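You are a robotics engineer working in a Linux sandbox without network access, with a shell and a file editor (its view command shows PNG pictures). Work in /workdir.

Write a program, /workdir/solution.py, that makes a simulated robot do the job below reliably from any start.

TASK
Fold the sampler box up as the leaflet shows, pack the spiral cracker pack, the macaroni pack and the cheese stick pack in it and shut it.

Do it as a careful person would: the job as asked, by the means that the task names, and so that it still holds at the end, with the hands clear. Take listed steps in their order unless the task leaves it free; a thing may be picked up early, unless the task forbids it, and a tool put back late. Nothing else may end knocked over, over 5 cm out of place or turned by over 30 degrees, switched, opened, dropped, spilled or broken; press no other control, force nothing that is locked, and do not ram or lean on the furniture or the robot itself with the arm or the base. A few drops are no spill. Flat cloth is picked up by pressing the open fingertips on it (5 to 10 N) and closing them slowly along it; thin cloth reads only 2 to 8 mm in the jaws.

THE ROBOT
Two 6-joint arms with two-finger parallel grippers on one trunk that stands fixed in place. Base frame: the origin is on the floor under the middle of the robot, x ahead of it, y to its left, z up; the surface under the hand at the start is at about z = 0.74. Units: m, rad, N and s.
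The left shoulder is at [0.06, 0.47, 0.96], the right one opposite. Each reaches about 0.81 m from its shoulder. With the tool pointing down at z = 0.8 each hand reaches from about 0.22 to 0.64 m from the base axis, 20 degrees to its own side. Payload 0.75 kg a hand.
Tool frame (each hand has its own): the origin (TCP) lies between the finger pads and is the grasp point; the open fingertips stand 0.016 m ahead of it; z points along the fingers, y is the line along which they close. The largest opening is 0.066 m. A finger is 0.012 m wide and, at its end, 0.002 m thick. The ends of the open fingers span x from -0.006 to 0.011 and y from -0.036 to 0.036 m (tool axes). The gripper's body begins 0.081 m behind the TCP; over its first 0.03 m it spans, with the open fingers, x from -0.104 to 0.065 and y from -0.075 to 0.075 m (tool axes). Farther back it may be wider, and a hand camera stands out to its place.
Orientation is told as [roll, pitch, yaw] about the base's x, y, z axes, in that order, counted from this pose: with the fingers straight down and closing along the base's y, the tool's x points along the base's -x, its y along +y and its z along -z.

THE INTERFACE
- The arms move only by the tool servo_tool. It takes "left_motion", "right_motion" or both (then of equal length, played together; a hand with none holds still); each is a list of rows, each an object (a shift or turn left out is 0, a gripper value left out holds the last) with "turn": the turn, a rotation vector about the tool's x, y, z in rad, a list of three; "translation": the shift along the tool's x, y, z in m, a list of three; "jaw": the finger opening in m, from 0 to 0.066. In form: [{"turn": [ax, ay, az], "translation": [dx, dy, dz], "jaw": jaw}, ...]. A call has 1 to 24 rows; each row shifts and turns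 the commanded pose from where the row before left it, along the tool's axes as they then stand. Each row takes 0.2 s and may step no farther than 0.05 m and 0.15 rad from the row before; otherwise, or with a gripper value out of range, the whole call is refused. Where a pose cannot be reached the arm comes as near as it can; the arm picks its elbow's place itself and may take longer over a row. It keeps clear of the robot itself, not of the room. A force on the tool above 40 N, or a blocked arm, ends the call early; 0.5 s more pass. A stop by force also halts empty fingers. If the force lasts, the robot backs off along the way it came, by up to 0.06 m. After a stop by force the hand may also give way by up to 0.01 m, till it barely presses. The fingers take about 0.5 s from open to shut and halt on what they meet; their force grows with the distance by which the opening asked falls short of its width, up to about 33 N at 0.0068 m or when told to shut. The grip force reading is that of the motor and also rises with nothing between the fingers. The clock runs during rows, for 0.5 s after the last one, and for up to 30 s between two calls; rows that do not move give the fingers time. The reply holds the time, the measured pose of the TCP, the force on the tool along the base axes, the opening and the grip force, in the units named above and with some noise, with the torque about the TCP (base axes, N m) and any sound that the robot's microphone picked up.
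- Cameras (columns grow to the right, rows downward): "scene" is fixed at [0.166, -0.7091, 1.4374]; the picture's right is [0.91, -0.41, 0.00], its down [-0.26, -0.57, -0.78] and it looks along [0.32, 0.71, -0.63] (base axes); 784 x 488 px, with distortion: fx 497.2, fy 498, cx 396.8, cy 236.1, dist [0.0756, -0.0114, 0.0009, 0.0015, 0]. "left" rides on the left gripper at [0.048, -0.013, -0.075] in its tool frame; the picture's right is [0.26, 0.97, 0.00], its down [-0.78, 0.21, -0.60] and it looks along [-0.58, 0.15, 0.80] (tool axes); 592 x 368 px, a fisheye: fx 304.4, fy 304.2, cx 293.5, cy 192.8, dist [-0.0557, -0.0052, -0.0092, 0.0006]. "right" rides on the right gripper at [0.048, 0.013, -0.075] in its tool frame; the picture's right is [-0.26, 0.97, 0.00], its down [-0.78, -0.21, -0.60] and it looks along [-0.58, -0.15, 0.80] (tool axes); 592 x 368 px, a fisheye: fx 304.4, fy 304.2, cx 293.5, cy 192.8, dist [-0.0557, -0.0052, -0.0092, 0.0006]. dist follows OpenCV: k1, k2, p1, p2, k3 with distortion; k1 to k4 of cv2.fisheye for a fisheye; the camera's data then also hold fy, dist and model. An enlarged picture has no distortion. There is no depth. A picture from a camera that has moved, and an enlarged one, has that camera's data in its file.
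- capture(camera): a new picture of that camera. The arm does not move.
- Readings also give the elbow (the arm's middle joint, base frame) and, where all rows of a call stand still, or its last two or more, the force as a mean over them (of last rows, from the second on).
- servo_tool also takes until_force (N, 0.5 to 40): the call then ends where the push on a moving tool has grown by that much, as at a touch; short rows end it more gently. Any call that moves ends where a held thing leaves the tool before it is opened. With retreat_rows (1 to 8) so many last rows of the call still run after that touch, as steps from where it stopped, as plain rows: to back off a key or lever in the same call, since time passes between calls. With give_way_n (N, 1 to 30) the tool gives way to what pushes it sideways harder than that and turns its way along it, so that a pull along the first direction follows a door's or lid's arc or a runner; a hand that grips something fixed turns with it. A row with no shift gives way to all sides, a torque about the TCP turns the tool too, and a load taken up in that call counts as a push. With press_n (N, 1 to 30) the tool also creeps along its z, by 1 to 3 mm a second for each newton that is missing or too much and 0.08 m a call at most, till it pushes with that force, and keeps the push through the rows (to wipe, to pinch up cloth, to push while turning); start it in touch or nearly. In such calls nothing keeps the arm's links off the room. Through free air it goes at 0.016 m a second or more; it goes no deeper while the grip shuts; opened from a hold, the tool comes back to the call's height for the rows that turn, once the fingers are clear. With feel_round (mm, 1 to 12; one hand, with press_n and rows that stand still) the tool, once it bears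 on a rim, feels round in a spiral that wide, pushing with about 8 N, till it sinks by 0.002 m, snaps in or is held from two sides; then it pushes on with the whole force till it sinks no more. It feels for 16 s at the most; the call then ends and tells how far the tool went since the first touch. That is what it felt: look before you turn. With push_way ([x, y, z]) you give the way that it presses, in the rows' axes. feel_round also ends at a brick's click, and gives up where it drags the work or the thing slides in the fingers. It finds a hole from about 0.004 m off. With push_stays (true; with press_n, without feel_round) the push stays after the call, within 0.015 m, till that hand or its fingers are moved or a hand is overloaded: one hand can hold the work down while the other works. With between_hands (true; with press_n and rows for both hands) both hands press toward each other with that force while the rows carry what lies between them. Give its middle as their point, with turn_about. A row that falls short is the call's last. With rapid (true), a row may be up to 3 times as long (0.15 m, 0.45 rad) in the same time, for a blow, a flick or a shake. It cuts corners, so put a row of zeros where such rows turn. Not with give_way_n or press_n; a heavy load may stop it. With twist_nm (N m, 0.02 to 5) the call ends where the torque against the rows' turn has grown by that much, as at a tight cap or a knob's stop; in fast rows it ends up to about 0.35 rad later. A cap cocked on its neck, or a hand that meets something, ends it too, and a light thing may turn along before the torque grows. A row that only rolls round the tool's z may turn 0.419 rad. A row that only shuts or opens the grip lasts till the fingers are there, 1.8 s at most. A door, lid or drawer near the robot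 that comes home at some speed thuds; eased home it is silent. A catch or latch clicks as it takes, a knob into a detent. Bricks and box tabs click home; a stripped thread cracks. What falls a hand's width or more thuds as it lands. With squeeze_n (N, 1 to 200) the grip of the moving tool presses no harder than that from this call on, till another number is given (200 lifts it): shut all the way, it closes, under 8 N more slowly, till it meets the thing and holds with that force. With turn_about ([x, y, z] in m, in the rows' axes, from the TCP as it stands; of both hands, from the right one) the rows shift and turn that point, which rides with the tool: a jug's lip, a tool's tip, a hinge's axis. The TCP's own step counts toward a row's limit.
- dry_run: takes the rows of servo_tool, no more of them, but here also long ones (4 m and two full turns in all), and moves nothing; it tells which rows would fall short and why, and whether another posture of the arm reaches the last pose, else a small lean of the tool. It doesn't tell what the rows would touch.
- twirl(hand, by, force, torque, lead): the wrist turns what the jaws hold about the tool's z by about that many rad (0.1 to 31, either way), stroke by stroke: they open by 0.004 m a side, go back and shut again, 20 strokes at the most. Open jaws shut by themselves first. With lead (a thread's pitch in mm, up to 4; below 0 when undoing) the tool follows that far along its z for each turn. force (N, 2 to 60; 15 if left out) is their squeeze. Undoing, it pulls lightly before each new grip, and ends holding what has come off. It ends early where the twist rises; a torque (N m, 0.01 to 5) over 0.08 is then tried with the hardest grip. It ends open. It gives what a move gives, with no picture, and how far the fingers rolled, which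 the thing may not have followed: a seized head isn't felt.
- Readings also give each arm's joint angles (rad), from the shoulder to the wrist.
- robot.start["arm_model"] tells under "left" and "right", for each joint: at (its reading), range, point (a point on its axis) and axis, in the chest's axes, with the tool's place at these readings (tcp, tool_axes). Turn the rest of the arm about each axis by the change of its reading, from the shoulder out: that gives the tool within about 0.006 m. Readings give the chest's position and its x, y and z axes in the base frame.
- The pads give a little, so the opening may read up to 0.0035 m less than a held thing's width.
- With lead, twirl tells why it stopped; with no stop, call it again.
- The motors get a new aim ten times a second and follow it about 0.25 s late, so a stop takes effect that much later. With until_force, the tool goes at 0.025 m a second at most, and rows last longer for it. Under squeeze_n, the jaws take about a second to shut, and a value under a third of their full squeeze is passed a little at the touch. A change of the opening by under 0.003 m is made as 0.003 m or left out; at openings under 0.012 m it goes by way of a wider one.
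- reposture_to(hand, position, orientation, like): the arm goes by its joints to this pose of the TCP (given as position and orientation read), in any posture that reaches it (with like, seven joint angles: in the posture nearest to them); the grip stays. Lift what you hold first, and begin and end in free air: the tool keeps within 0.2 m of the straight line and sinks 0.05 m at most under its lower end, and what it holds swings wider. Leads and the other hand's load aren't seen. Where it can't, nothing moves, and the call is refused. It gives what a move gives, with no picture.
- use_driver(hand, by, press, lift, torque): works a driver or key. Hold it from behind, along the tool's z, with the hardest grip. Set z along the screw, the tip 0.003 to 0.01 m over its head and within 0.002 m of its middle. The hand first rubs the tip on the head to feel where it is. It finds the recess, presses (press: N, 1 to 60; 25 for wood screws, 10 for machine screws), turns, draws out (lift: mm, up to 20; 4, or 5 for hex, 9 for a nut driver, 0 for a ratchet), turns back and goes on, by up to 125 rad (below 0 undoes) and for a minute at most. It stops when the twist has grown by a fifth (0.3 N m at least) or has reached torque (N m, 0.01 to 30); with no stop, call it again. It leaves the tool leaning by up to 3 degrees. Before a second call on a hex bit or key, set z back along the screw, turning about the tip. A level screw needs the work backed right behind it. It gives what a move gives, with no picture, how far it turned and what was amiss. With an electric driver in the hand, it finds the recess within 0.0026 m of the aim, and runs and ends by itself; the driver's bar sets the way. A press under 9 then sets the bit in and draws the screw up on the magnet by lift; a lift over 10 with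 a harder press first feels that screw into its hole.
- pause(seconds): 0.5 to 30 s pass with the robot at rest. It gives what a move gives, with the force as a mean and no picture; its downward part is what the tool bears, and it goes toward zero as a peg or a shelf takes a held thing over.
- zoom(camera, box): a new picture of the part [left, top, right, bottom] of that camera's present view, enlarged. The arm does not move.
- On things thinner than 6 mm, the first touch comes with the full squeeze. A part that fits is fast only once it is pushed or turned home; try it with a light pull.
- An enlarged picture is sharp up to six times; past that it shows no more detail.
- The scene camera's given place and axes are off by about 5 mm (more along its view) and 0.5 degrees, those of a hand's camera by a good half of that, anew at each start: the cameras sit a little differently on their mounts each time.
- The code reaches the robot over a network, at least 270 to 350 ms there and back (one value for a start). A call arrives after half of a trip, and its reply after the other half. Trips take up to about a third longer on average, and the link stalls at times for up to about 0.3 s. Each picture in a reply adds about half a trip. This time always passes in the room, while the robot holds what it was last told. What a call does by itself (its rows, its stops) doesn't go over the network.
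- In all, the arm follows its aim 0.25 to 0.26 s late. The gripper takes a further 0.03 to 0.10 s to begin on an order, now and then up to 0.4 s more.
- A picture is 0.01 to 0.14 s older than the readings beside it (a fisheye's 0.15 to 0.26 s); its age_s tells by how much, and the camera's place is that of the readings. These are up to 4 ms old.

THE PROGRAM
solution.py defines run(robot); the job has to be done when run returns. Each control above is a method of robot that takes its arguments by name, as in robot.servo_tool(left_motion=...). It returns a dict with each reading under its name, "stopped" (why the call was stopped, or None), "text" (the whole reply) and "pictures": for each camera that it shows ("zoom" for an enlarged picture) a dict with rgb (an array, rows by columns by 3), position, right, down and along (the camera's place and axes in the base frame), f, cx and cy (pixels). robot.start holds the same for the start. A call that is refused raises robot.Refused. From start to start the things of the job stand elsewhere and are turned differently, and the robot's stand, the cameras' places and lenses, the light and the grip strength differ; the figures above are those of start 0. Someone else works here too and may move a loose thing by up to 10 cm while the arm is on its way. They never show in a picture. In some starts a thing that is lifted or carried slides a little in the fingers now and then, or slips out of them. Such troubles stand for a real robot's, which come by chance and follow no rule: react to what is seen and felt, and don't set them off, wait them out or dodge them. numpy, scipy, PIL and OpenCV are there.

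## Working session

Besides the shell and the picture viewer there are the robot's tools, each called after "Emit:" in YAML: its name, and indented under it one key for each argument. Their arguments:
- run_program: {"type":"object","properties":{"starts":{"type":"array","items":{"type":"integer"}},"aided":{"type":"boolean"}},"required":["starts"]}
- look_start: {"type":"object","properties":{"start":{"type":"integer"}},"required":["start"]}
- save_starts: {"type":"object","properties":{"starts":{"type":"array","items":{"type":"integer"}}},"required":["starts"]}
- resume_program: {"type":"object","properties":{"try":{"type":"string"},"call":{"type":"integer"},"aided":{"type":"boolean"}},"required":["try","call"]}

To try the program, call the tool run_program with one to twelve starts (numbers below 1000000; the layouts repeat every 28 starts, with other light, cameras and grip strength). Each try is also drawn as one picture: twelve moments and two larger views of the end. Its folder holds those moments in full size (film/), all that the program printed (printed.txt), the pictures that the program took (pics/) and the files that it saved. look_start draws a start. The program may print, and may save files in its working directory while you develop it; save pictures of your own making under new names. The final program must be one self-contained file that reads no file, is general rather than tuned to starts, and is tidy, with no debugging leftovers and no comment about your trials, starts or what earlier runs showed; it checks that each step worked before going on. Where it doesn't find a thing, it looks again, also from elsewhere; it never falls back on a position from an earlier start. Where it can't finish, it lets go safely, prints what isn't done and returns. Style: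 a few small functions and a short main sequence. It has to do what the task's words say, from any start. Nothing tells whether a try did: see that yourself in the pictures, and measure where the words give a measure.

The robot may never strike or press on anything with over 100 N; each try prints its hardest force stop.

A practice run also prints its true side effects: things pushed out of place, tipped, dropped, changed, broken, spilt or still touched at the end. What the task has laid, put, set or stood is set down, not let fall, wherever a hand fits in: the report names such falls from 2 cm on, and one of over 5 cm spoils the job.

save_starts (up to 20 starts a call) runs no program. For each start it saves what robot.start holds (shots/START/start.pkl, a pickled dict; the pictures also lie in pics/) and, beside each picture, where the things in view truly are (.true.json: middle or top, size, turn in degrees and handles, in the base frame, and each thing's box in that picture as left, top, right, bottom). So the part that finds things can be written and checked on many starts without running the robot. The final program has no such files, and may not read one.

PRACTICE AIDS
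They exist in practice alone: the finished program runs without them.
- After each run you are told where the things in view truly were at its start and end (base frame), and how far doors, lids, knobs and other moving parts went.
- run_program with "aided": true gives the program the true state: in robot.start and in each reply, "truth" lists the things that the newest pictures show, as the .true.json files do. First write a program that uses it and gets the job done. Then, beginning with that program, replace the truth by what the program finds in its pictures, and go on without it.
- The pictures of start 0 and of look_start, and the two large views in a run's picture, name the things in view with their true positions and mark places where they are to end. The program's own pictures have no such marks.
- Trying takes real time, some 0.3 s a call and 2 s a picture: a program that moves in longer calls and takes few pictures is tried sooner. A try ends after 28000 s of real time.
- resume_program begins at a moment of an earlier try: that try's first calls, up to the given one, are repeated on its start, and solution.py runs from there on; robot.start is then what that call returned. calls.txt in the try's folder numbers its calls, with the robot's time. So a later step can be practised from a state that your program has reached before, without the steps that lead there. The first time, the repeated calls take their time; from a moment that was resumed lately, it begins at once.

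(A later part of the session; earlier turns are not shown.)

```bash
cd /workdir; sed -n 1,520p dev/core.py
```

```text
import numpy as np, pickle, cv2
from scipy.spatial.transform import Rotation as Rot
np.set_printoptions(precision=4, suppress=True, linewidth=200)
DOWN=np.diag([-1.,1,-1]); TABLE=0.74; TIP=0.016; HANDS=('left','right')
def log(*a):
    with open('log.txt','a') as f: print(*a,file=f)
STIFF=np.array([90,165,185,60,135,28.]); STICK=np.array([4.2,10.8,8.7,4,3,5])/1000
A=lambda *a: np.array(a,float)
def rv2R(v): return cv2.Rodrigues(np.asarray(v,float))[0]
def R2rv(R): return Rot.from_matrix(R).as_rotvec()
def rpy2R(o): return Rot.from_euler('xyz',o).as_matrix()@DOWN
def unit(v): v=np.asarray(v,float); return v/np.linalg.norm(v)
def yawR(a): return rv2R([0,0,a])
def frame(z,y):
    z=unit(z); y=np.asarray(y,float); y=unit(y-z*(y@z)); return np.column_stack([np.cross(y,z),y,z])
def T_(p,R=np.eye(3)):
    T=np.eye(4); T[:3,:3]=R; T[:3,3]=p; return T
def about(p,v): R=rv2R(v); return T_(p-R@p,R)
def app(T,P): return np.asarray(P)@T[:3,:3].T+T[:3,3]
inv=np.linalg.inv
def gap(T,U): return np.r_[T[:3,3]-U[:3,3],R2rv(T[:3,:3]@U[:3,:3].T)]
def nudge(T,x): return T_(T[:3,3]+x[:3],rv2R(x[3:])@T[:3,:3])
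def flatT(b): return T_([b[0],b[1],TABLE],yawR(b[2]))
# ---------------- cameras
def camT(c): return T_(c['position'],np.column_stack([c['right'],c['down'],c['along']]))
def project(c,T,P):
    X=(np.asarray(P)-T[:3,3])@T[:3,:3]; m=c.get('model'); k=c.get('dist')
    if m=='fisheye':
        r=np.hypot(X[:,0],X[:,1])+1e-12; t=np.minimum(np.arctan2(r,X[:,2]),1.4); t2=t*t
        d=t*(1+t2*(k[0]+t2*(k[1]+t2*(k[2]+t2*k[3]))))/r; x,y=X[:,0]*d,X[:,1]*d
    else:
        z=np.maximum(X[:,2],0.5*np.hypot(X[:,0],X[:,1])); x,y=X[:,0]/z,X[:,1]/z
        if m:
            r2=x*x+y*y; d=1+r2*(k[0]+r2*(k[1]+r2*k[4]))
            x,y=x*d+2*k[2]*x*y+k[3]*(r2+2*x*x),y*d+k[2]*(r2+2*y*y)+2*k[3]*x*y
    return np.column_stack([c['f']*x+c['cx'],c.get('fy',c['f'])*y+c['cy']])
# ---------------- arm
class Arm:
    SIGMA=np.r_[[0.06]*6,[0.004]*3,0.01,0.01,0.003,[0.002]*3,[0.005]*3]
    def __init__(s,name,start):
        m=start['arm_model'][name]; chest=np.array(start['chest position']); k=[0,1,3,4,5,6]; s.name=name
        s.q0=np.array(m['at'])[k]; s.lim=np.array(m['range'])[k]; s.pt=np.array(m['point'])[k]+chest
        s.ax=np.array([unit(m['axis'][i]) for i in k]); U,_,V=np.linalg.svd(np.array(m['tool_axes']).T); s.T=T_(m['tcp']+chest,U@V)
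        s.x=np.zeros(18); s.read(start); s.sync()
    def sync(s): s.cmd=s.told; s.qc=s.qd=s.q; s.F=np.zeros(3); s.bias=np.zeros(6); s.way=np.zeros(6)
    def read(s,r):
        s.q=np.array(r[s.name+'_joint angles'])[[0,1,3,4,5,6]]; s.told=T_(r[s.name+'_position'],rpy2R(r[s.name+'_orientation']))
        s.force=np.array(r.get(s.name+'_mean force',r[s.name+'_ft_force'])); s.width=r[s.name+'_gripper_width']; s.torque=np.array(r[s.name+'_wrist_torque'])
    def fk(s,q,x=None):
        R=np.eye(3); t=np.zeros(3); ax=[]; pt=[]
        if x is not None: q=q+x[:6]; R=rv2R(x[9:12]); t=s.pt[1]-R@s.pt[1]+x[6:9]
        for a,p,d in zip(s.ax,s.pt,q-s.q0):
            ax.append(R@a); pt.append(R@p+t); E=rv2R(a*d); t=t+R@(p-E@p); R=R@E
        return T_(t,R)@s.T,np.array(ax),np.array(pt)
    def ik(s,T,q,x=None,n=40):
        q=np.array(q,float)
        for i in range(n):
            U,ax,pt=s.fk(q,x); e=np.r_[T[:3,3]-U[:3,3],0.2*cv2.Rodrigues(T[:3,:3]@U[:3,:3].T)[0].ravel()]
            if np.linalg.norm(e)<5e-5: break
            J=np.c_[np.cross(ax,U[:3,3]-pt),0.2*ax].T; d=J.T@np.linalg.solve(J@J.T+2e-5*np.eye(6),e)
            q=np.clip(q+d*min(1,0.4/np.abs(d).max()),s.lim[:,0]+0.04,s.lim[:,1]-0.04)
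        return q,np.linalg.norm(e)
    def true(s): return s.fk(s.q,s.x)[0]
    def goal(s): return s.fk(s.qd,s.x)[0]@T_([0,0,TIP])
    def tip(s): return s.true()@T_([0,0,TIP])
    def camera(s,q,mount,x): return s.fk(q,x)[0]@nudge(mount,x[12:])
# ---------------- blank model (mm)
def mirror(P): return [(-u,v) for u,v in P[::-1]]
def sym(P): return P+mirror(P)
SIDE=[(86.5,-78.4),(138,-78.4),(138,78.4),(86.5,78.4)]
EARF=[(89.5,78.4),(136.1,78.4),(136.1,117.3),(126,138),(89.5,138)]
EARB=[(89.5,-137),(126,-137),(136.1,-117),(136.1,-78.4),(89.5,-78.4)]
WING=[(82.6,-279.3),(125.3,-262.8),(125.3,-186.3),(119,-173.3),(112,-161.2),(103,-149.8),(91,-140.6),(82.6,-139.5)]
PANELS={ # parent, hinge point, axis, outline (counter-clockwise)
 'base':(None,(0,0),(1,0),sym([(86.5,-81.5),(86.5,81.5)])),
 'far':('base',(86.5,0),(0,-1),SIDE),'near':('base',(-86.5,0),(0,1),mirror(SIDE)),
 'far_front':('far',(0,78.4),(1,0),EARF),'near_front':('near',(0,78.4),(1,0),mirror(EARF)),
 'far_back':('far',(0,-78.4),(-1,0),EARB),'near_back':('near',(0,-78.4),(-1,0),mirror(EARB)),
 'front':('base',(0,81.5),(1,0),sym([(86.5,81.5),(86.5,132.5)])),
 'top':('front',(0,132.5),(1,0),sym([(83.3,132.5),(83.3,139.5)])),
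 'inner':('top',(0,139.5),(1,0),sym([(83.3,139.5),(80.4,188.4),(64,188.4),(63,191.4),(31,191.4),(30,188.4)])),
 'back':('base',(0,-81.5),(-1,0),sym([(86.5,-132.5),(86.5,-81.5)])),
 'lid':('back',(0,-132.5),(-1,0),sym([(82.6,-286),(82.6,-132.5)])),
 'far_wing':('lid',(82,0),(0,-1),WING),'near_wing':('lid',(-82,0),(0,1),mirror(WING)),
 'flap':('lid',(0,-285.6),(-1,0),sym([(65.5,-328.5),(77.4,-286)]))}
def flat_mask(res,pad=0.05):
    o=A(-0.14-pad,-0.33-pad); im=np.zeros((int((0.28+2*pad)/res),int((0.525+2*pad)/res)),np.uint8)
    for _,_,_,P in PANELS.values(): cv2.fillPoly(im,[np.round((np.array(P)/1000-o)[:,::-1]/res*16).astype(np.int32)],1,shift=4)
    return im,o
def flat_outline(step=0.005):
    im,o=flat_mask(0.0005); pts=[]
    for _,_,_,P in PANELS.values():
        P=np.array(P)/1000
        for a,b in zip(P,np.roll(P,-1,0)):
            L=np.linalg.norm(b-a); t=(b-a)/L; n=A(t[1],-t[0])
            if L<0.008: continue
            for d in np.arange(0.004,L-0.003,step):
                p=a+t*d; ij=np.round((p+n*np.array([[0.002],[0.005],[0.008]])-o)/0.0005).astype(int)
                if not im[ij[:,0],ij[:,1]].any(): pts.append([*p,0.003,*n,0])
    pts=np.array(pts); return pts[:,:3],pts[:,3:]
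OUTLINE=flat_outline()
CARD=A(0.27,-0.17)
def chroma(rgb):
    im=rgb.astype(np.float32)+1; return np.log(im[...,[0,2]]/im[...,1:2])
def table_colour(rgb):
    im=cv2.blur(rgb,(5,5)); c=chroma(im)[(im[...,1]>70)&(im.max(2)<245)]
    H,ex,ey=np.histogram2d(c[:,0],c[:,1],bins=100,range=[[-0.4,0.6],[-0.8,0.2]]); H=cv2.GaussianBlur(H,(0,0),1.5)
    S=H[:-27,17:]*np.sqrt(H[27:,:-17]); i=np.unravel_index(S.argmax(),S.shape); m=A(ex[i[0]],ey[i[1]+17])+0.005
    return np.median(c[np.linalg.norm(c-m,axis=1)<0.04],0)
def sample(im,px):
    return cv2.remap(im,px[...,0].astype(np.float32),px[...,1].astype(np.float32),cv2.INTER_LINEAR,borderValue=0)
class View:
    def __init__(s,c,arm=None):
        s.c=c; s.rgb=c['rgb']; s.arm=arm; s.tab=table_colour(s.rgb); g=s.rgb[...,1].astype(np.float32)
        s.G=cv2.GaussianBlur(g,(0,0),0.7); s.F=cv2.GaussianBlur(((chroma(s.rgb)-s.tab)@(CARD/(CARD@CARD))).astype(np.float32)*g,(0,0),0.7)
        if arm: s.q=arm.q; s.mount=inv(arm.told)@camT(c)
def coarse_blank(views,poses,z=0.743):
    res=0.004; xs,ys=np.arange(-0.1,0.95,res),np.arange(-0.8,0.8,res); X,Y=np.meshgrid(xs,ys,indexing='ij')
    P=np.c_[X.ravel(),Y.ravel(),np.full(X.size,z)]; M=0
    for v,T in zip(views,poses):
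        im=cv2.blur(v.rgb,(3,3)); d=chroma(im)-v.tab; lit=im[...,1]>55
        lab=(lit&(np.linalg.norm(d-CARD,axis=2)<0.09)).astype(np.float32)-(lit&(np.linalg.norm(d,axis=2)<0.09))
        d=P-T[:3,3]; M=M+sample(lab,project(v.c,T,P).reshape(*X.shape,2))*(d@T[:3,2]>0.3*np.linalg.norm(d,axis=1)).reshape(X.shape)
    T,o=flat_mask(res); T=T.astype(np.float32)*2-1; n=2*int(0.4/res)+1; best=(-1e9,)
    g=(np.stack(np.meshgrid(np.arange(n),np.arange(n),indexing='ij'),-1)-n//2)*res
    for a in np.radians(np.arange(-54,40,3)):
        K=sample(T,((g@yawR(a)[:2,:2]-o)/res)[...,::-1]); S=cv2.filter2D(M.astype(np.float32),-1,K,borderType=cv2.BORDER_CONSTANT)
        i=np.unravel_index(S.argmax(),S.shape)
        if S[i]>best[0]: best=(S[i],xs[i[0]],ys[i[1]],a)
    return np.array(best[1:])
def find_edges(v,T,P,N,reach):
    c=v.c; u=project(c,T,P); n=project(c,T,P+N*1e-3)-u; t=project(c,T,P+np.cross([0,0,1],N)*1e-3)-u
    t/=np.linalg.norm(t,axis=1)[:,None]+1e-9; m=t[:,::-1]*[1,-1]; n=m*np.sign((m*n).sum(1))[:,None]
    k=np.arange(-reach-8,reach+8.1,0.5); px=u[:,None]+n[:,None]*k[None,:,None]
    f=sum(sample(v.F,px+t[:,None]*j) for j in(-1,0,1))/3; g=sample(v.G,px); s=f/np.maximum(g,30)
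    w=16; idx=np.arange(w,len(k)-w); d=f[:,idx-2]-f[:,idx+2]
    ok=(np.abs(s[:,idx-6]-1)<0.35)&(np.abs(s[:,idx-12]-1)<0.35)&(s[:,idx+12]<0.45)&(np.maximum(g[:,idx+12],g[:,idx+16])>0.62*g[:,idx-8])&(g[:,idx-8]>50)
    sc=d*ok*(1-0.3*np.abs(k[idx])/reach); j=sc.argmax(1); r=np.arange(len(P)); j1=np.clip(j,1,len(idx)-2)
    a,b,e=d[r,j1-1],d[r,j1],d[r,j1+1]; off=k[idx][j1]+0.5*np.clip((a-e)/(2*(a-2*b+e)-1e-6),-1,1)
    front=(P-T[:3,3])@T[:3,2]>0.25*np.linalg.norm(P-T[:3,3],axis=1)
    return u+n*off[:,None],n,(sc[r,j]>0.2*g[r,idx[j]-8])&(sc[r,j]>0)&front
def fit_camera(v,T,reaches,sig=(0.02,0.1)):
    """camera pose in the flat blank's frame and its information matrix"""
    P,N=OUTLINE; x=np.zeros(6); W0=np.diag(1/np.repeat(sig,3)**2)
    for reach in reaches:
        q,n,ok=find_edges(v,nudge(T,x),P,N,reach); q,n,Q=q[ok],n[ok],P[ok]
        if ok.sum()<25: return None
        res=lambda x:((project(v.c,nudge(T,x),Q)-q)*n).sum(1)
        for it in range(5):
            r=res(x); J=np.column_stack([(res(x+e*1e-5)-r)/1e-5 for e in np.eye(6)]); sc=max(0.4,reach/5*0.7**it)
            w=1/(1+(r/sc)**2)**2/sc**2; H=J.T@(J*w[:,None]); x=x-np.linalg.solve(H+W0,J.T@(w*r)+W0@x)
    good=(np.abs(r)<0.8).sum()
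    return (nudge(T,x),inv(inv(H/3+W0/100)+np.diag([2e-4]*3+[1e-3]*3)**2),good) if good>=25 and good>0.6*len(r) else None
def hand_boxes(w):
    """boxes (low corner, high corner) that hold the hand, in the tip's frame"""
    B=[((-0.022,-0.075,-0.125),(0.022,0.075,-0.091)),((0.02,-0.03,-0.112),(0.066,0.03,-0.08)),((-0.108,-0.025,-0.16),(0,0.025,-0.107)),((-0.032,-0.03,-0.23),(0.032,0.03,-0.125))]
    for d in(0.01,0.03,0.05,0.07,0.09):
        x,y=min(0.005+0.27*d,0.025),w/2+min(0.002+0.4*d,0.026); B.append(((-x,-y,-d),(x,y,min(0,0.02-d))))
    return np.array(B)
GRID=np.array([(i,j,k) for i in(0,0.5,1) for j in(0,0.25,0.5,0.75,1) for k in(0,1)])
def hand_points(w):
    B=hand_boxes(w); return (B[:,None,0]+GRID*(B[:,1]-B[:,0])[:,None]).reshape(-1,3)
def hand_distance(T,w,P):
    B=hand_boxes(w); P=app(inv(T),P)[:,None]; return np.linalg.norm(np.maximum(0,np.maximum(B[:,0]-P,P-B[:,1])),axis=2).min()
def table_edge(views,poses):
    xs,ys=np.arange(0.1,0.95,0.002),np.arange(-0.6,0.6,0.004); X,Y=np.meshgrid(xs,ys,indexing='ij'); M=0
    for v,T in zip(views,poses):
        im=cv2.blur(v.rgb,(3,3)); lab=(np.linalg.norm(chroma(im)-v.tab,axis=2)<0.08)&(im[...,1]>45)
        M=M+sample(lab.astype(np.float32),project(v.c,T,np.c_[X.ravel(),Y.ravel(),np.full(X.size,TABLE)]).reshape(*X.shape,2)).sum(1)
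    f=np.minimum(M,40); S=np.convolve(f-20,np.ones(220),'valid'); return xs[S.argmax()]
class Rig:
    def __init__(s,robot):
        s.robot=robot; st=robot.start; s.arms={h:Arm(h,st) for h in HANDS}; s.r=st; s.n=0; s.rec=[]
        s.scene=st['pictures']['scene']; s.scene_x=np.zeros(6); s.views=[]; s.places=[]
    def __getitem__(s,h): return s.arms[h]
    @property
    def box(s): return flatT(s.places[-1])
    def take(s,r):
        s.r=r; s.n+=1
        for a in s.arms.values(): a.read(r)
    def look(s,name):
        r=s.robot.capture(camera=name); s.n+=1; s.r['truth']=r.get('truth'); return View(r['pictures'][name],s.arms.get(name))
    def cam(s,v,x=None):
        if v.arm: return v.arm.camera(v.q,v.mount,v.arm.x if x is None else x)
        return nudge(camT(v.c),s.scene_x if x is None else x)
    def add(s,v,reaches):
        v.place=len(s.places)-1; v.fit=fit_camera(v,inv(s.box)@s.cam(v),reaches); s.views.append(v); return v.fit
    def solve(s):
        parts=[s['left'].x,s['right'].x,s.scene_x,*s.places]; at=np.cumsum([0]+[len(p) for p in parts])
        W0=np.diag(np.r_[Arm.SIGMA,Arm.SIGMA,[0.007]*3,[0.007]*3,[1e3]*3*len(s.places)]**-2); x=np.concatenate(parts)
        for it in range(6):
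            H=W0.copy(); g=W0@np.r_[x[:42],0*x[42:]]
            for v in s.views:
                if not v.fit: continue
                k=HANDS.index(v.arm.name) if v.arm else 2; I=np.r_[at[k]:at[k+1],at[3+v.place]:at[4+v.place]]
                err=lambda y:gap(inv(flatT(y[-3:]))@s.cam(v,y[:-3]),v.fit[0])
                e=err(x[I]); J=np.column_stack([(err(x[I]+d*1e-6)-e)/1e-6 for d in np.eye(len(I))]); v.chi=e@v.fit[1]@e
                W=v.fit[1]/(1+v.chi/(20*10**max(0,3-it))); H[np.ix_(I,I)]+=J.T@W@J; g[I]+=J.T@W@e
            x=x-np.linalg.solve(H,g)
        for k,p in enumerate(parts): p[:]=x[at[k]:at[k+1]]
        s.cov=inv(H)
    def refit(s):
        for v in s.views: v.fit=fit_camera(v,inv(flatT(s.places[v.place]))@s.cam(v),(4,3,2),sig=(0.003,0.015))
        s.solve()
    # ---- motion
    def plan(s,a,way,step,rstep):
        """joint rows (motor angles) along straight lines through true tip poses"""
        q=a.qd; U=a.fk(q,a.x)[0]@T_([0,0,TIP]); F0=a.F; out=[]
        for w in way:
            T,jaw,F=(w,None,0) if isinstance(w,np.ndarray) else (*w,0)[:3]; d=gap(T,U); F=A(0,0,-F) if np.isscalar(F) else F
            n=int(max(1,np.ceil(np.linalg.norm(d[:3])/step),np.ceil(np.linalg.norm(d[3:])/rstep),np.ceil(np.linalg.norm(F-F0)/10)))
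            for i in range(1,n+1):
                V=nudge(U,d*i/n); q,e=a.ik(V@T_([0,0,-TIP]),q,a.x); _,ax,pt=a.fk(q,a.x)
                out.append((q+a.bias+np.cross(ax,V[:3,3]-pt)@(F0+(F-F0)*i/n)/STIFF,jaw))
                if e>1e-3 and i==n: log('UNREACHABLE',a.name,T[:3,3],round(e,4),np.round(q,2))
            U=T; F0=F
        a.qd=q; a.F=F0
        return out
    def play(s,rows,**kw):
        for h in rows:
            R=[(s[h].qc,None)]
            for q,jaw in rows[h]: R+=[(p,jaw) for p in s.joint_rows(s[h],R[-1][0],q)]
            rows[h]=R[1:]
        n=max(len(v) for v in rows.values())
        for h in rows: rows[h]=rows[h]+[rows[h][-1]]*(n-len(rows[h]))
        for k in range(0,n,24):
            arg={}; before={h:s[h].qc for h in rows}
            for h in rows:
                a=s[h]; m=[]
                for q,jaw in rows[h][k:k+24]:
                    a.way=np.clip(a.way+(q-a.qc)/0.002,-1,1); T=a.fk(q+STICK*a.way)[0]; D=inv(a.cmd)@T; row={'translation':D[:3,3].tolist(),'turn':R2rv(D[:3,:3]).tolist()}
                    if jaw is not None: row['jaw']=float(jaw)
                    m.append(row); a.cmd=T; a.qc=q
                arg[h+'_motion']=m
            s.take(s.robot.servo_tool(**arg,**kw))
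            s.rec.append({h:(before[h],[q for q,_ in rows[h][k:k+24]],s[h].q,s[h].force,s[h].torque) for h in rows})
            odd=[l for l in s.r['text'].split('\n') if not l.startswith(('left_','right_','chest','time_s','left joints','right joints','stops so far'))]
            if odd: log('TEXT',odd)
            if 'left the tool' in (s.r['stopped'] or ''):
< truncated lines 240-262 >
...,a.x)
            if best is None or e+(q[4]<0)*0.01<best[1]-1e-4: best=q,e+(q[4]<0)*0.01
            if best[1]<1e-3: break
        return best
    def joint_rows(s,a,q0,q1):
        n=1
        while True:
            Q=[q0+(q1-q0)*i/n for i in range(n+1)]; T=[a.fk(q)[0] for q in Q]; d=np.array([gap(U,V) for U,V in zip(T,T[1:])])
            k=max(np.linalg.norm(d[:,:3],axis=1).max()/0.032,np.linalg.norm(d[:,3:],axis=1).max()/0.115,np.abs(q1-q0).max()/n/0.2)
            if k<=1: return Q[1:]
            n=max(n+1,int(n*k))
    def route(s,a,T,floor):
        q1,e=s.posture(a,T); q0=a.qd
        if e>1e-3: log('UNREACHABLE transit',a.name,T[:3,3],e,q1)
        need=min(0.012,s.clearance(a,q0,floor)-0.002,s.clearance(a,q1,floor)-0.002); best=None
        lift=lambda q,k:q+k*A(0,-0.35,0.2,0,0.15,0)
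        for via in([],[lift((q0+q1)/2,0.6)],[lift(q0,0.6),lift(q1,0.6)],[lift(q0,1.3),lift(q1,1.3)]):
            Q=[q0,*via,q1]; rows=sum((s.joint_rows(a,u,v) for u,v in zip(Q,Q[1:])),[]); c=min(s.clearance(a,q,floor) for q in rows)
            if best is None or c>best[0]: best=c,rows
            if c>=need: break
        if best[0]<need: log('TIGHT route',a.name,best[0],need)
        return best[1]
    def travel(s,floor=0.80,jaw=None,**T):
        rows={}
        for h in T: a=s[h]; Q=s.route(a,T[h],floor); a.qd=Q[-1]; a.F=np.zeros(3); rows[h]=[(q+a.bias,jaw) for q in Q]
        s.play({h:r+r[-1:] for h,r in rows.items()})
    def go(s,step=0.028,rstep=0.1,kw={},**ways): s.play({h:s.plan(s[h],w if isinstance(w,list) else [w],step,rstep) for h,w in ways.items()},**kw)
    def settle(s,*hands,tol=0.0012,n=3):
        T={h:s[h].goal() for h in hands}
        for i in range(n):
            rows={}
            for h in T:
                a=s[h]; e=gap(T[h],a.tip())
                if np.linalg.norm(e[:3])>tol or np.linalg.norm(e[3:])>0.015: 
                    d=0.8*np.clip(a.qd-a.q,-0.04,0.04); a.bias=a.bias+d; rows[h]=[(a.qc+d,None)]
            if not rows: break
            s.play(rows)
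    # ---- dev
    def truth(s): return {t['name'].replace('sampler box ',''):t for t in s.r.get('truth') or []}
    def angles(s): return ' '.join(f"{k.replace('right ','N.').replace('left ','F.').replace(' wall','').replace(' ','')}={t['now']:.0f}" for k,t in sorted(s.truth().items()) if abs(t.get('now',0))>=1)
    def show(s,tag,*hs):
        line=f"{s.n} {tag} t={s.r['time_s']:.0f}"
        for h in hs:
            a=s[h]; B=inv(s.box); p=(B@a.tip())[:3,3]; c=(B@a.fk(a.qc,a.x)[0]@T_([0,0,TIP]))[:3,3]
            line+=f" | {h[0]} {np.round(p*1e3,1)} c{np.round((c-p)*1e3).astype(int)} F{np.round(B[:3,:3]@a.force).astype(int)}"
        b=s.truth().get('sampler box'); log(line,'|',s.angles(),(b['centre'],b['yaw']) if b else '',s.r.get('sound',''))
    def zoom_at(s,P,size):
        cam=s.scene; T=camT(cam); u=project(cam,T,np.array([P]))[0]; h=size/((P-T[:3,3])@T[:3,2])*cam['f']/2; s.n+=1
        return s.robot.zoom(camera='scene',box=[int(x) for x in(max(0,u[0]-h*1.6),max(0,u[1]-h),min(784,u[0]+h*1.6),min(488,u[1]+h))])
    def save(s,name):
        rb=s.robot; s.robot=None; pickle.dump(todict(s),open(f'{name}.pkl','wb')); s.robot=rb; log('SAVED',name,'at call',s.n)
def todict(s):
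    return dict({k:v for k,v in s.__dict__.items() if k not in('arms','views')},arms={h:a.__dict__ for h,a in s.arms.items()},views=[dict(v.__dict__,arm=v.arm.name if v.arm else None) for v in s.views])
def load(robot,path):
    d=pickle.load(open(path,'rb')); s=Rig.__new__(Rig); s.__dict__.update(d); s.robot=robot; s.arms={}; s.views=[]
    for h,a in d['arms'].items(): s.arms[h]=Arm.__new__(Arm); s.arms[h].__dict__.update(a)
    for a in s.arms.values():
        if not hasattr(a,'qd'): a.qd=a.qc; a.F=np.zeros(3); a.bias=np.zeros(6)
        if not hasattr(a,'way'): a.way=np.zeros(6); a.bias=np.zeros(6)
    for w in d['views']: v=View.__new__(View); v.__dict__.update(w,arm=s.arms.get(w['arm'])); s.views.append(v)
    return s
def aim(h,eye,target,roll):
    """tip pose whose camera, at eye, looks at target; roll 0 has the camera on the robot's side"""
    sg=1 if h=='left' else -1; M=frame(A(-0.58,0.15*sg,0.8),A(0.26*sg,0.97,0)); z=unit(target-eye)
    R=frame(z,yawR(roll)@A(0,1,0))@M.T; return T_(eye+R@A(-0.048,0.013*sg,0.075+TIP),R)
def reachable(a,T,q=None):
    q,e=a.ik(T@T_([0,0,-TIP]),a.qc if q is None else q,a.x); return e<1e-3 and q[2]>0.3 and abs(q[4])>0.3 and abs(q[5])<2.8 and abs(q[3])<1.6
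PARK={'left':T_([0.3,0.42,1.0],DOWN),'right':T_([0.3,-0.42,1.0],DOWN)}
def calibrate(rig):
    rig.go(**PARK); v=rig.look('scene'); rig.places.append(coarse_blank([v],[rig.cam(v)])); rig.add(v,(10,6,4,3)); rig.solve(); rng=np.random.default_rng(0)
    rig.edge=table_edge([v],[rig.cam(v)])
    for h,sg in(('left',1),('right',-1)):
        a=rig[h]; done=[]
        for k in range(8):
            cand=[]
            while len(cand)<25:
                tgt=app(rig.box,A(rng.uniform(-0.03,0.03),rng.uniform(-0.05,0.08) if sg>0 else rng.uniform(-0.2,0.0),0))
                eye=tgt+A(rng.uniform(-0.2,0.08),sg*rng.uniform(-0.05,0.25),rng.uniform(0.17,0.27)); T=aim(h,eye,tgt,rng.uniform(-1.7,1.7))
                if T[2,2]>-0.45: continue
                q,e=rig.posture(a,T)
                if e<1e-3 and q[2]>0.4 and q[4]>0.35 and abs(q[3])<1.3 and abs(q[5])<2.6 and rig.clearance(a,q,0.78)>0.035: cand.append((q,T))
            w=A(2,2,1.5,1.5,1.5,0.6)
            q,T=max(cand,key=lambda c:min(np.linalg.norm((c[0]-d)*w) for d in done) if done else c[1][2,3]); done.append(q)
            rig.travel(**{h:T}); f=rig.add(rig.look(h),(40,25,15,8,4,3) if k<3 else (15,8,4,3)); rig.solve()
        rig.travel(**{h:PARK[h]})
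    rig.refit(); rig.edge=table_edge(rig.views,[rig.cam(v) for v in rig.views])
    log('cal',rig.edge,[(v.fit[2],round(v.chi,1)) if v.fit else None for v in rig.views],rig.places[-1],'\n',np.round(rig['left'].x*1e3),'\n',np.round(rig['right'].x*1e3))
def lean(u=0,v=0):
    """tool z for a hand that leans by these angles (deg) toward +u, +v"""
    return unit([-np.tan(np.radians(u)),-np.tan(np.radians(v)),-1])
def at(rig,p,z,y): return rig.box@T_(np.array(p,float)/1000,frame(z,y))
U_,V_,Z_=np.eye(3)
def true_place(rig):
    t=rig.truth(); b=t['sampler box']; c=np.array(b['centre'][:2]); y=np.radians(b['yaw']+180); ys=[]
    for k in('lid','front wall','inner wall','back wall','lid flap','wall top'):
        if k in t: d=np.array(t[k]['centre'][:2])-c; d*=np.sign(d@A(-np.sin(y),np.cos(y))); ys.append((np.arctan2(-d[0],d[1]),d@d))
    if ys: y=np.average([a for a,_ in ys],weights=[w for _,w in ys])
    return A(*c,(y+np.pi)%(2*np.pi)-np.pi)
def follow_truth(rig):
    if not hasattr(rig,'gauge'): rig.gauge=rig.places[0]-true_place(rig); log('gauge',rig.gauge)
    rig.places.append(true_place(rig)+rig.gauge)
rad=np.radians
def pose(B,p,z,y,w=0):
    """tip pose (box frame B, mm) with the finger on the +y side at p"""
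    R=frame(z,y); return B@T_(np.array(p,float)/1000-R[:,1]*w/2,R)
SG={'left':1,'right':-1}
def press(rig,force,jaw=0.0,**T):
    for h in T: rig.travel(floor=0.75,jaw=jaw,**{h:nudge(T[h],A(0,0,0.07,0,0,0))})
    rig.go(**{h:nudge(T[h],A(0,0,0.007,0,0,0)) for h in T}); rig.settle(*T,tol=0.002)
    for h in T: bear(rig,h,T[h],force)
def lift_off(rig,*hs,up=0.07):
    T={h:rig[h].tip() for h in hs}; rig.go(**{h:[T[h],nudge(T[h],A(0,0,up,0,0,0))] for h in hs})
def drag(rig,goal,force=7):
    B=rig.box; G=flatT(goal); p={'left':(0,160,3.5),'right':(0,-200,3.5)}
    P=lambda h,B:T_(app(B,A(*p[h])/1000),frame(lean(0,15*SG[h]),-U_*SG[h]))
    press(rig,force,**{h:P(h,B) for h in HANDS}); rig.show('pressed',*HANDS)
    rig.go(step=0.01,**{h:[(P(h,G),None,force)]*2 for h in HANDS}); rig.show('dragged',*HANDS)
    for i in range(2):
        rig.go(**{h:[(P(h,G),None,np.r_[(P(h,G)-rig[h].tip())[:2,3]*700+rig[h].F[:2],-force])] for h in HANDS}); rig.show('again',*HANDS)
    lift_off(rig,*HANDS); rig.show('off',*HANDS)
def tips(rig,h):
    a=rig[h]; T=inv(rig.box)@a.tip(); return ' '.join(str(np.round(app(T,A(0,k*a.width/2,0))*1e3,1)) for k in(-1,1))
def tb(rig): b=rig.truth().get('sampler box'); return (b['centre'][:2],b['yaw']) if b else ''
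def note(rig,h,s): a=rig[h]; log(rig.n,s,f'w={a.width} g={rig.r[h+"_grasp_force"]}',tips(rig,h),np.round(a.force).astype(int),rig.angles(),tb(rig),rig.r.get('sound',''))
class Crease:
    """poses of a hand whose outer finger works a panel: r outward from the hinge, z up (mm)"""
    def __init__(s,rig,h,hinge,n,y,L,lv=0.15):
        s.rig,s.h,s.L,s.y=rig,h,L,y; s.H=A(*hinge,0); s.n=A(*n,0); t=np.cross(Z_,s.n); s.R=frame(-Z_-t*np.sign(t[1]+t[0]*1e-3)*SG[h]*lv,y)
    def outer(s,p,tilt,w):
        R=rv2R(np.cross(s.n,Z_)*rad(tilt)); return s.rig.box@T_((s.H+s.n*p[0]+Z_*p[1]-R@s.n*w/2)/1000,R@s.R)
    def inner(s,p,tilt,w): return s.outer(p+w*dirn(tilt),tilt,w)
    def edge(s,t,back=0): return A(0,1.5)+dirn(t)*(s.L-back)+dirn(t-90)*1.5
    def angle(s):
        a=s.rig[s.h]; T=inv(s.rig.box)@a.tip(); p=(T[:3,3]+T[:3,1]*np.sign(T[:3,1]@s.n)*a.width/2)*1000-s.H
        return np.degrees(np.arctan2(p[2]-1.5,p@s.n))+1.5
    def force(s,t,f): d=dirn(t)*f; return s.rig.box[:3,:3]@(s.n*d[0]+Z_*d[1])
def dirn(t): return A(np.cos(rad(t)),np.sin(rad(t)))
def bear(rig,h,T,force):
    """press down at T until the reading is near force; returns the feed-forward that does it"""
    F=force-9; rig.go(**{h:[T,(T,None,F)]})
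    for k in range(3):
        miss=force-rig[h].force[2]
        if miss<2.5: break
        F+=min(miss,8); rig.go(**{h:(T,None,F)})
    return F
def pinch(c,top=25,tilt0=-2,ins=8):
    rig,h=c.rig,c.h; a=rig[h]; w0=c.L+ins-1; w1=min(66,w0+9); P=lambda t,w,z=0:c.inner(A(-ins,3.5+z),t,w)
    rig.go(**{h:[(P(tilt0,w1,20),w1/1000),P(tilt0,w1,7)]}); rig.settle(h); F=bear(rig,h,P(tilt0,w1),28); note(rig,h,'down')
    rig.go(**{h:[(P(tilt0,w),0.0,F) for w in(w0+5,w0+2,w0,w0,w0)]},kw=dict(squeeze_n=12)); note(rig,h,'shut')
    rig.go(**{h:[(P(t,w0-t/10),0.0,F) for t in(0,3,6,10,15,*np.arange(20,top-2,6),top)]}); note(rig,h,'roll')
    return a.width*1000>w0-15 and rig.r[h+'_grasp_force']>2
def let_go(c):
    rig,h=c.rig,c.h; a=rig[h]; T=a.tip(); w=min(0.066,a.width+0.009); U=nudge(T,np.r_[T[:3,1]*np.sign(T[:3,1]@rig.box[:3,:3]@c.n)*(w-a.width)/2,0,0,0]); up=lambda z:nudge(U,A(0,0,z,0,0,0))
    rig.go(**{h:[(T,0.0,a.F/2),(U,w,2),(up(0.002),w),(up(0.004),w),(up(0.012),w),(up(0.02),0.066)]}); note(rig,h,'open')
def stand_up(c,t0=18):
    """the outer finger takes the creased panel's edge along its arc till the panel stands"""
    rig,h=c.rig,c.h; w=66; e0=c.edge(t0)[1]-4
    W=lambda ts:[(c.outer(c.edge(t)-A(0,np.interp(t,[55,80],[e0,16])),0,w),w/1000,c.force(180,4 if t<65 else 2)) for t in ts]
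    rig.go(**{h:[c.outer(A(c.L+7,40),10,w),c.outer(A(c.L+6,9),0,w)]}); rig.settle(h); note(rig,h,'beside')
    rig.go(**{h:[c.outer(A(c.L+2,4.5),0,w)]+W([t0,t0,*np.arange(t0+4,55,5),60,70,80,90])}); note(rig,h,'up')
def push_over(c,top,wait,forces=(13,16,19,22),f0=4):
    rig,h=c.rig,c.h; a=rig[h]; w=66; P=lambda t:c.outer(c.edge(t,13),-4,w)
    rig.go(**{h:[(P(t),w/1000,c.force(t+90,f0)) for t in np.linspace(105,top,6)]})
    for F in forces:
        rig.go(**{h:[(P(top),w/1000,c.force(top+90,F))]*5}); note(rig,h,f'top {c.angle():.0f} F={F:.0f}')
        if c.angle()>top-2: break
    rig.take(rig.robot.pause(seconds=wait))
    rig.go(**{h:[P(t) for t in np.linspace(top,95,4)]+[c.outer(c.edge(80),0,w),c.outer(c.edge(80)+A(0,30),0,w)]}); note(rig,h,'back')
def crease(c,tops=(24,30),ins=8):
    rig,h=c.rig,c.h; rig.travel(floor=0.76,jaw=0.066,**{h:c.inner(A(-7,65),0,66)}); good=0
    for k in range(6):
        good+=pinch(c,top=tops[good],tilt0=(-2.3,-2.3,-1.5,-3,-2,-1)[k],ins=ins); let_go(c); follow_truth(rig)
        if good==2: break
def panel_T(name,ang):
    """flat coordinates (mm) of a panel -> box frame, for crease angles ang (deg)"""
    parent,p,ax,_=PANELS[name]
    return np.eye(4) if parent is None else panel_T(parent,ang)@about(A(*p,1.5),A(*ax,0)*rad(ang.get(name,0)))
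def ear(rig,h,su,sv,top=159,wait=6):
    a=rig[h]; name=('far' if su>0 else 'near'); n=name+('_front' if sv>0 else '_back'); turn=su*sv
    def P(t,side=91,z=0):
        p=app(panel_T(n,{name:side,n:t}),A(su*118,sv*120,1.5)); y=yawR(rad(t)*turn)@U_*turn
        return pose(rig.box,p+Z_*z,lean(-6*(su>0),7*SG[h]),y)
    rig.travel(floor=0.80,jaw=0.062,**{h:P(-12,92,50)}); rig.go(**{h:P(-12)}); note(rig,h,'astride')
    rig.go(**{h:[(P(-12),0.0)]*4},kw=dict(squeeze_n=20)); note(rig,h,'grip')
    rig.go(rstep=0.11,**{h:[P(t) for t in np.linspace(-12,top,29)]}); note(rig,h,'turned')
    if wait: rig.take(rig.robot.pause(seconds=wait))
    rig.go(rstep=0.11,**{h:[P(t) for t in np.linspace(top,96,11)]+[(P(96),0.02)]*3+[P(96,91,45)]}); note(rig,h,'off')
def front_point(a,rel,back,z=0): return app(panel_T('inner',dict(front=a,top=max(rel/7,rel-120),inner=rel-max(rel/7,rel-120))),A(0,188.4-back,z))
def front_up(rig,h='left'):
    c=Crease(rig,h,(0,132.5),(0,1),V_,55.9,lv=0); crease(c,(32,37),ins=4.5); rig.save('fcr'); stand_up(c)
    p=front_point(0,90,16); rig.go(**{h:[(pose(rig.box,p,-Z_,V_,w/1000),w/1000) for w in(55,44,33,22,11,3,0,0,0)]},kw=dict(squeeze_n=20)); note(rig,h,'grip')
    P=lambda a,rel:pose(rig.box,front_point(a,rel,16,1.5),lean(0,90-a-rel),V_)
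    rig.go(**{h:[P(a,90-a*0.75) for a in np.linspace(0,92,13)]}); note(rig,h,'front')
    rig.take(rig.robot.pause(seconds=6))
    rig.go(**{h:[P(a,21+(92-a)*0.3) for a in np.linspace(92,54,5)]+[(P(54,32),0.02)]*3+[nudge(P(54,32),A(0,0,0.035,0,0,0))]}); note(rig,h,'off')
def roll_over(rig,h='left',u=45):
    def P(a,rel,ln,trail,back=18,out=0):
        p=front_point(a,rel,back,-out-1.5)+U_*u; w=(trail-p[1])/np.cos(rad(ln)) if trail else 56
        return pose(rig.box,p,lean(0,ln),V_,-w/1000),w/1000
    T,w=P(52,32,25,0,out=14); rig.go(**{h:[(nudge(T,A(0,0,0.05,0,0,0)),w),(T,w)]}); rig.settle(h)
    rig.go(step=0.012,**{h:[P(52,32,25,0),P(70,48,25,0),P(85,70,25,0),P(90,90,25,98),P(90,105,25,90),P(90,120,22,85)]}); note(rig,h,'over')
    T=pose(rig.box,(u,83.5,20),lean(10,0),V_,0.010)
    rig.go(step=0.005,**{h:[P(90,135,18,84,16),P(90,150,12,84,14),P(90,165,5,84,14),(T,0.012)]+[(T,0.0)]*3},kw=dict(squeeze_n=200)); note(rig,h,'squeeze')
    lift_off(rig,'right',up=0.11); U=pose(rig.box,(-55,77.5,56),lean(-22,-25),yawR(rad(315))@V_); press(rig,18,right=U); note(rig,'right','press')
    rig.go(**{h:[(T,0.0,6)]*4},kw=dict(squeeze_n=9)); note(rig,h,'light')
    for F in(16,20,24,28):
        rig.go(right=(U,None,F)); note(rig,'right','press')
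        if 'click' in rig.r['text']: break
    T=rig[h].tip(); rig.go(**{h:[(T,0.0)]+[(T,0.066)]*3},kw=dict(squeeze_n=200)); rig.go(right=(U,None,F+3)); note(rig,'right','home')
    away(rig,'right'); lift_off(rig,h,up=0.09); note(rig,h,'off')
def hold(rig,h,p,ln,force=24,jaw=0.044):
    press(rig,force,jaw,**{h:pose(rig.box,(*p,3.5),lean(0,ln*SG[h]),-U_*SG[h])}); rig.show('hold',h)
def away(rig,h): lift_off(rig,h,up=0.09); rig.travel(**{h:PARK[h]})
```

```bash
cd /workdir; sed -n 238,264p dev/core.py; cat dev/l.sh dev/b.sh; cat dev/m.py; cat dev/fake.py
```

```text
            if odd: log('TEXT',odd)
            if 'left the tool' in (s.r['stopped'] or ''):
                done=k+int(s.r['stopped'].split('row ')[1].split()[0])-1
                for h in HANDS: s[h].cmd=s[h].told; s[h].qc=s[h].q
                return s.play({h:r[done:] for h,r in rows.items()},**kw)
            if s.r['stopped'] or 'short' in s.r['text']:
                for h in(HANDS if s.r['stopped'] else rows): s[h].sync()
                break
    def cloud(s,a,q,w=0.066):
        T,_,pt=a.fk(q,a.x); T=T@T_([0,0,TIP]); return T,app(T,hand_points(w)),pt[2]+(pt[4]-pt[2])*np.linspace(0,1,8)[:,None]
    def apart(s,a,q,w,qb):
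        b=s[HANDS[a.name=='left']]; T,P,F=s.cloud(a,q,w); U,Q,G=s.cloud(b,qb,b.width)
        return min(hand_distance(T,w,Q),hand_distance(U,b.width,P),hand_distance(T,w,G)-0.035,hand_distance(U,b.width,F)-0.035,np.linalg.norm(F[:,None]-G,axis=2).min()-0.07)
    leaf=-0.124
    def room(s,P):
        sheet=np.maximum(s.edge+0.328+0.3*np.minimum(P[:,2]-TABLE,0.35)-P[:,0],np.abs(P[:,1]-s.leaf)-0.215)
        return np.minimum(sheet,s.edge+0.435-P[:,0]).min()
    def clearance(s,a,q,floor=TABLE,w=0.066):
        _,P,F=s.cloud(a,q,w); leaf=s.room
        return min(P[:,2].min()-floor,leaf(P),leaf(F)-0.04,np.maximum(P[:,0]-0.185,P[:,2]-0.84).min(),s.apart(a,q,w,s[HANDS[a.name=='left']].q)-0.008)
    def posture(s,a,T):
        """motor angles for a tip pose, with the wrist unflipped"""
        best=None
        for roll in(0,-2,2):
            q,e=a.ik(T@T_([0,0,-TIP]),np.r_[0.7,0.6,1.4,0,0.9,roll],a.x)
            if best is None or e+(q[4]<0)*0.01<best[1]-1e-4: best=q,e+(q[4]<0)*0.01
            if best[1]<1e-3: break
#!/bin/bash
d=$(ls -dt /workdir/runs/* | head -1); echo $d $(date +%H:%M); cat $d/log.txt | sed -e 's/F.backear/Fb/;s/N.backear/Nb/;s/F.frontear/Ff/;s/N.frontear/Nf/;s/F.side/F/;s/N.side/N/;s/F.lidwing/Fw/;s/N.lidwing/Nw/;s/walltop/top/;s/lidflap/flap/;s/ \(front=\(89\|90\)\|inner=\(8[6-9]\|9[0-2]\)\|top=\(8[89]\|9[0-2]\)\|[FN][fb]\?=\(89\|9[0-4]\)\)\b//g;s/  */ /g;s/\[ /[/g' | grep -E "${3:-.}" | cut -c1-${1:-220} | tail -${2:-80}
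#!/bin/bash
cd /workdir; cat dev/core.py "$@" > solution.py
#!/usr/bin/env python3
# montage of the last run's pics: m.py [-r run] [-c cols] [-w width] idx...
import sys,glob,os
from PIL import Image, ImageDraw
a=sys.argv[1:]; run=sorted(glob.glob('/workdir/runs/*'),key=os.path.getmtime)[-1]; cols=2; w=784
while a and a[0] in('-r','-c','-w'):
    k=a.pop(0); v=a.pop(0)
    if k=='-r': run=glob.glob(f'/workdir/runs/{int(v):03d}_*')[0] if v.isdigit() else v
    if k=='-c': cols=int(v)
    if k=='-w': w=int(v)
fs=sorted(glob.glob(run+'/pics/*.png'))
fs=[f for f in fs if not os.path.basename(f).startswith('000')]
if a:
    sel=[]
    for x in a:
        if ':' in x:
            i,j=x.split(':'); sel+=fs[int(i or 0):int(j) if j else None]
        else: sel.append(fs[int(x)])
    fs=sel
h=int(w*488/784); rows=(len(fs)+cols-1)//cols
W=Image.new('RGB',(w*cols,h*rows))
for i,f in enumerate(fs):
    im=Image.open(f); k=min(w/im.size[0],h/im.size[1]); im=im.resize((int(im.size[0]*k),int(im.size[1]*k)),Image.LANCZOS)
    ImageDraw.Draw(im).text((4,4),os.path.basename(f),fill=(255,0,0)); W.paste(im,(i%cols*w,i//cols*h))
W.save('/workdir/pics/m.png'); print(run,len(fs))
# offline kinematic check: python3 dev/fake.py exp.py  (exp defines run(robot); load() is patched)
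import sys,os
os.chdir('/tmp'); src=open('/workdir/dev/core.py').read()+open(sys.argv[1] if sys.argv[1][0]=='/' else '/workdir/'+sys.argv[1]).read()
G={'__name__':'sol'}; exec(compile(src,'sol','exec'),G); np=G['np']; Rig=G['Rig']; HANDS=G['HANDS']; gap=G['gap']
stat={}
def note(k,v): stat[k]=min(stat.get(k,9),v)
def play(s,rows,**kw):
    n=max(len(v) for v in rows.values())
    for i in range(n):
        for h in rows:
            a=s[h]; q,jaw=rows[h][min(i,len(rows[h])-1)]; d=gap(a.fk(q)[0],a.fk(a.qc)[0])
            note('-dq',-np.abs(q-a.qc).max()); note('-row',-max(np.linalg.norm(d[:3])/0.05,np.linalg.norm(d[3:])/0.15))
            a.qc=q
            if jaw is not None: a.width=jaw
        for h in rows:
            a=s[h]; q=a.qc if (i<n-1 and not np.any(a.F)) else a.qd; note('lim',np.minimum(q-a.lim[:,0],a.lim[:,1]-q).min()); note('q4',q[4]); note('elbow',q[2])
            _,P,F=s.cloud(a,q,a.width); note('hands',s.apart(a,q,a.width,s[HANDS[h=='left']].qd)); note('plat',np.maximum(P[:,0]-0.18,P[:,2]-0.833).min())
            leaf=s.room; note('leaf',min(leaf(P),leaf(F)-0.035)); note('body',P[:120,2].min()-0.74)
    for h in rows: s[h].q=s[h].qd; s[h].told=s[h].fk(s[h].q)[0]; s[h].force=-s[h].F*1.4
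    s.n+=1; s.r['time_s']+=0.2*n+0.9
def show(s,tag,*hs):
    lim={'-dq':-0.3,'-row':-1,'lim':0.1,'q4':0.3,'elbow':0.3,'hands':0.012,'plat':0.015,'leaf':0.02,'body':0.005}
    bad={k:round(v,3) for k,v in stat.items() if v<lim[k]}; stat.clear()
    if bad or '-v' in sys.argv: print(tag.split()[0],*[f'{h[0]}{np.round(s[h].q,2)}' for h in hs],*[f'{k}={v}' for k,v in bad.items()])
G['Rig'].text=''
class R:
    def pause(s,seconds): return None
Rig.play=play; Rig.show=show; Rig.zoom_at=lambda *a:None; Rig.save=lambda s,n:print('--',n,round(s.r['time_s'])); Rig.take=lambda s,r:None; Rig.look=lambda *a:None
G['log']=lambda *a:print(*a) if str(a[0]).startswith(('UNR','TIGHT','#')) else None; G['follow_truth']=lambda r:None; G['FAKE']=True
G['note']=lambda r,h,t:show(r,t,h)
G['pinch_']=G['pinch']; G['pinch']=lambda *a,**k:G['pinch_'](*a,**k) or True
G['run'](R())
```

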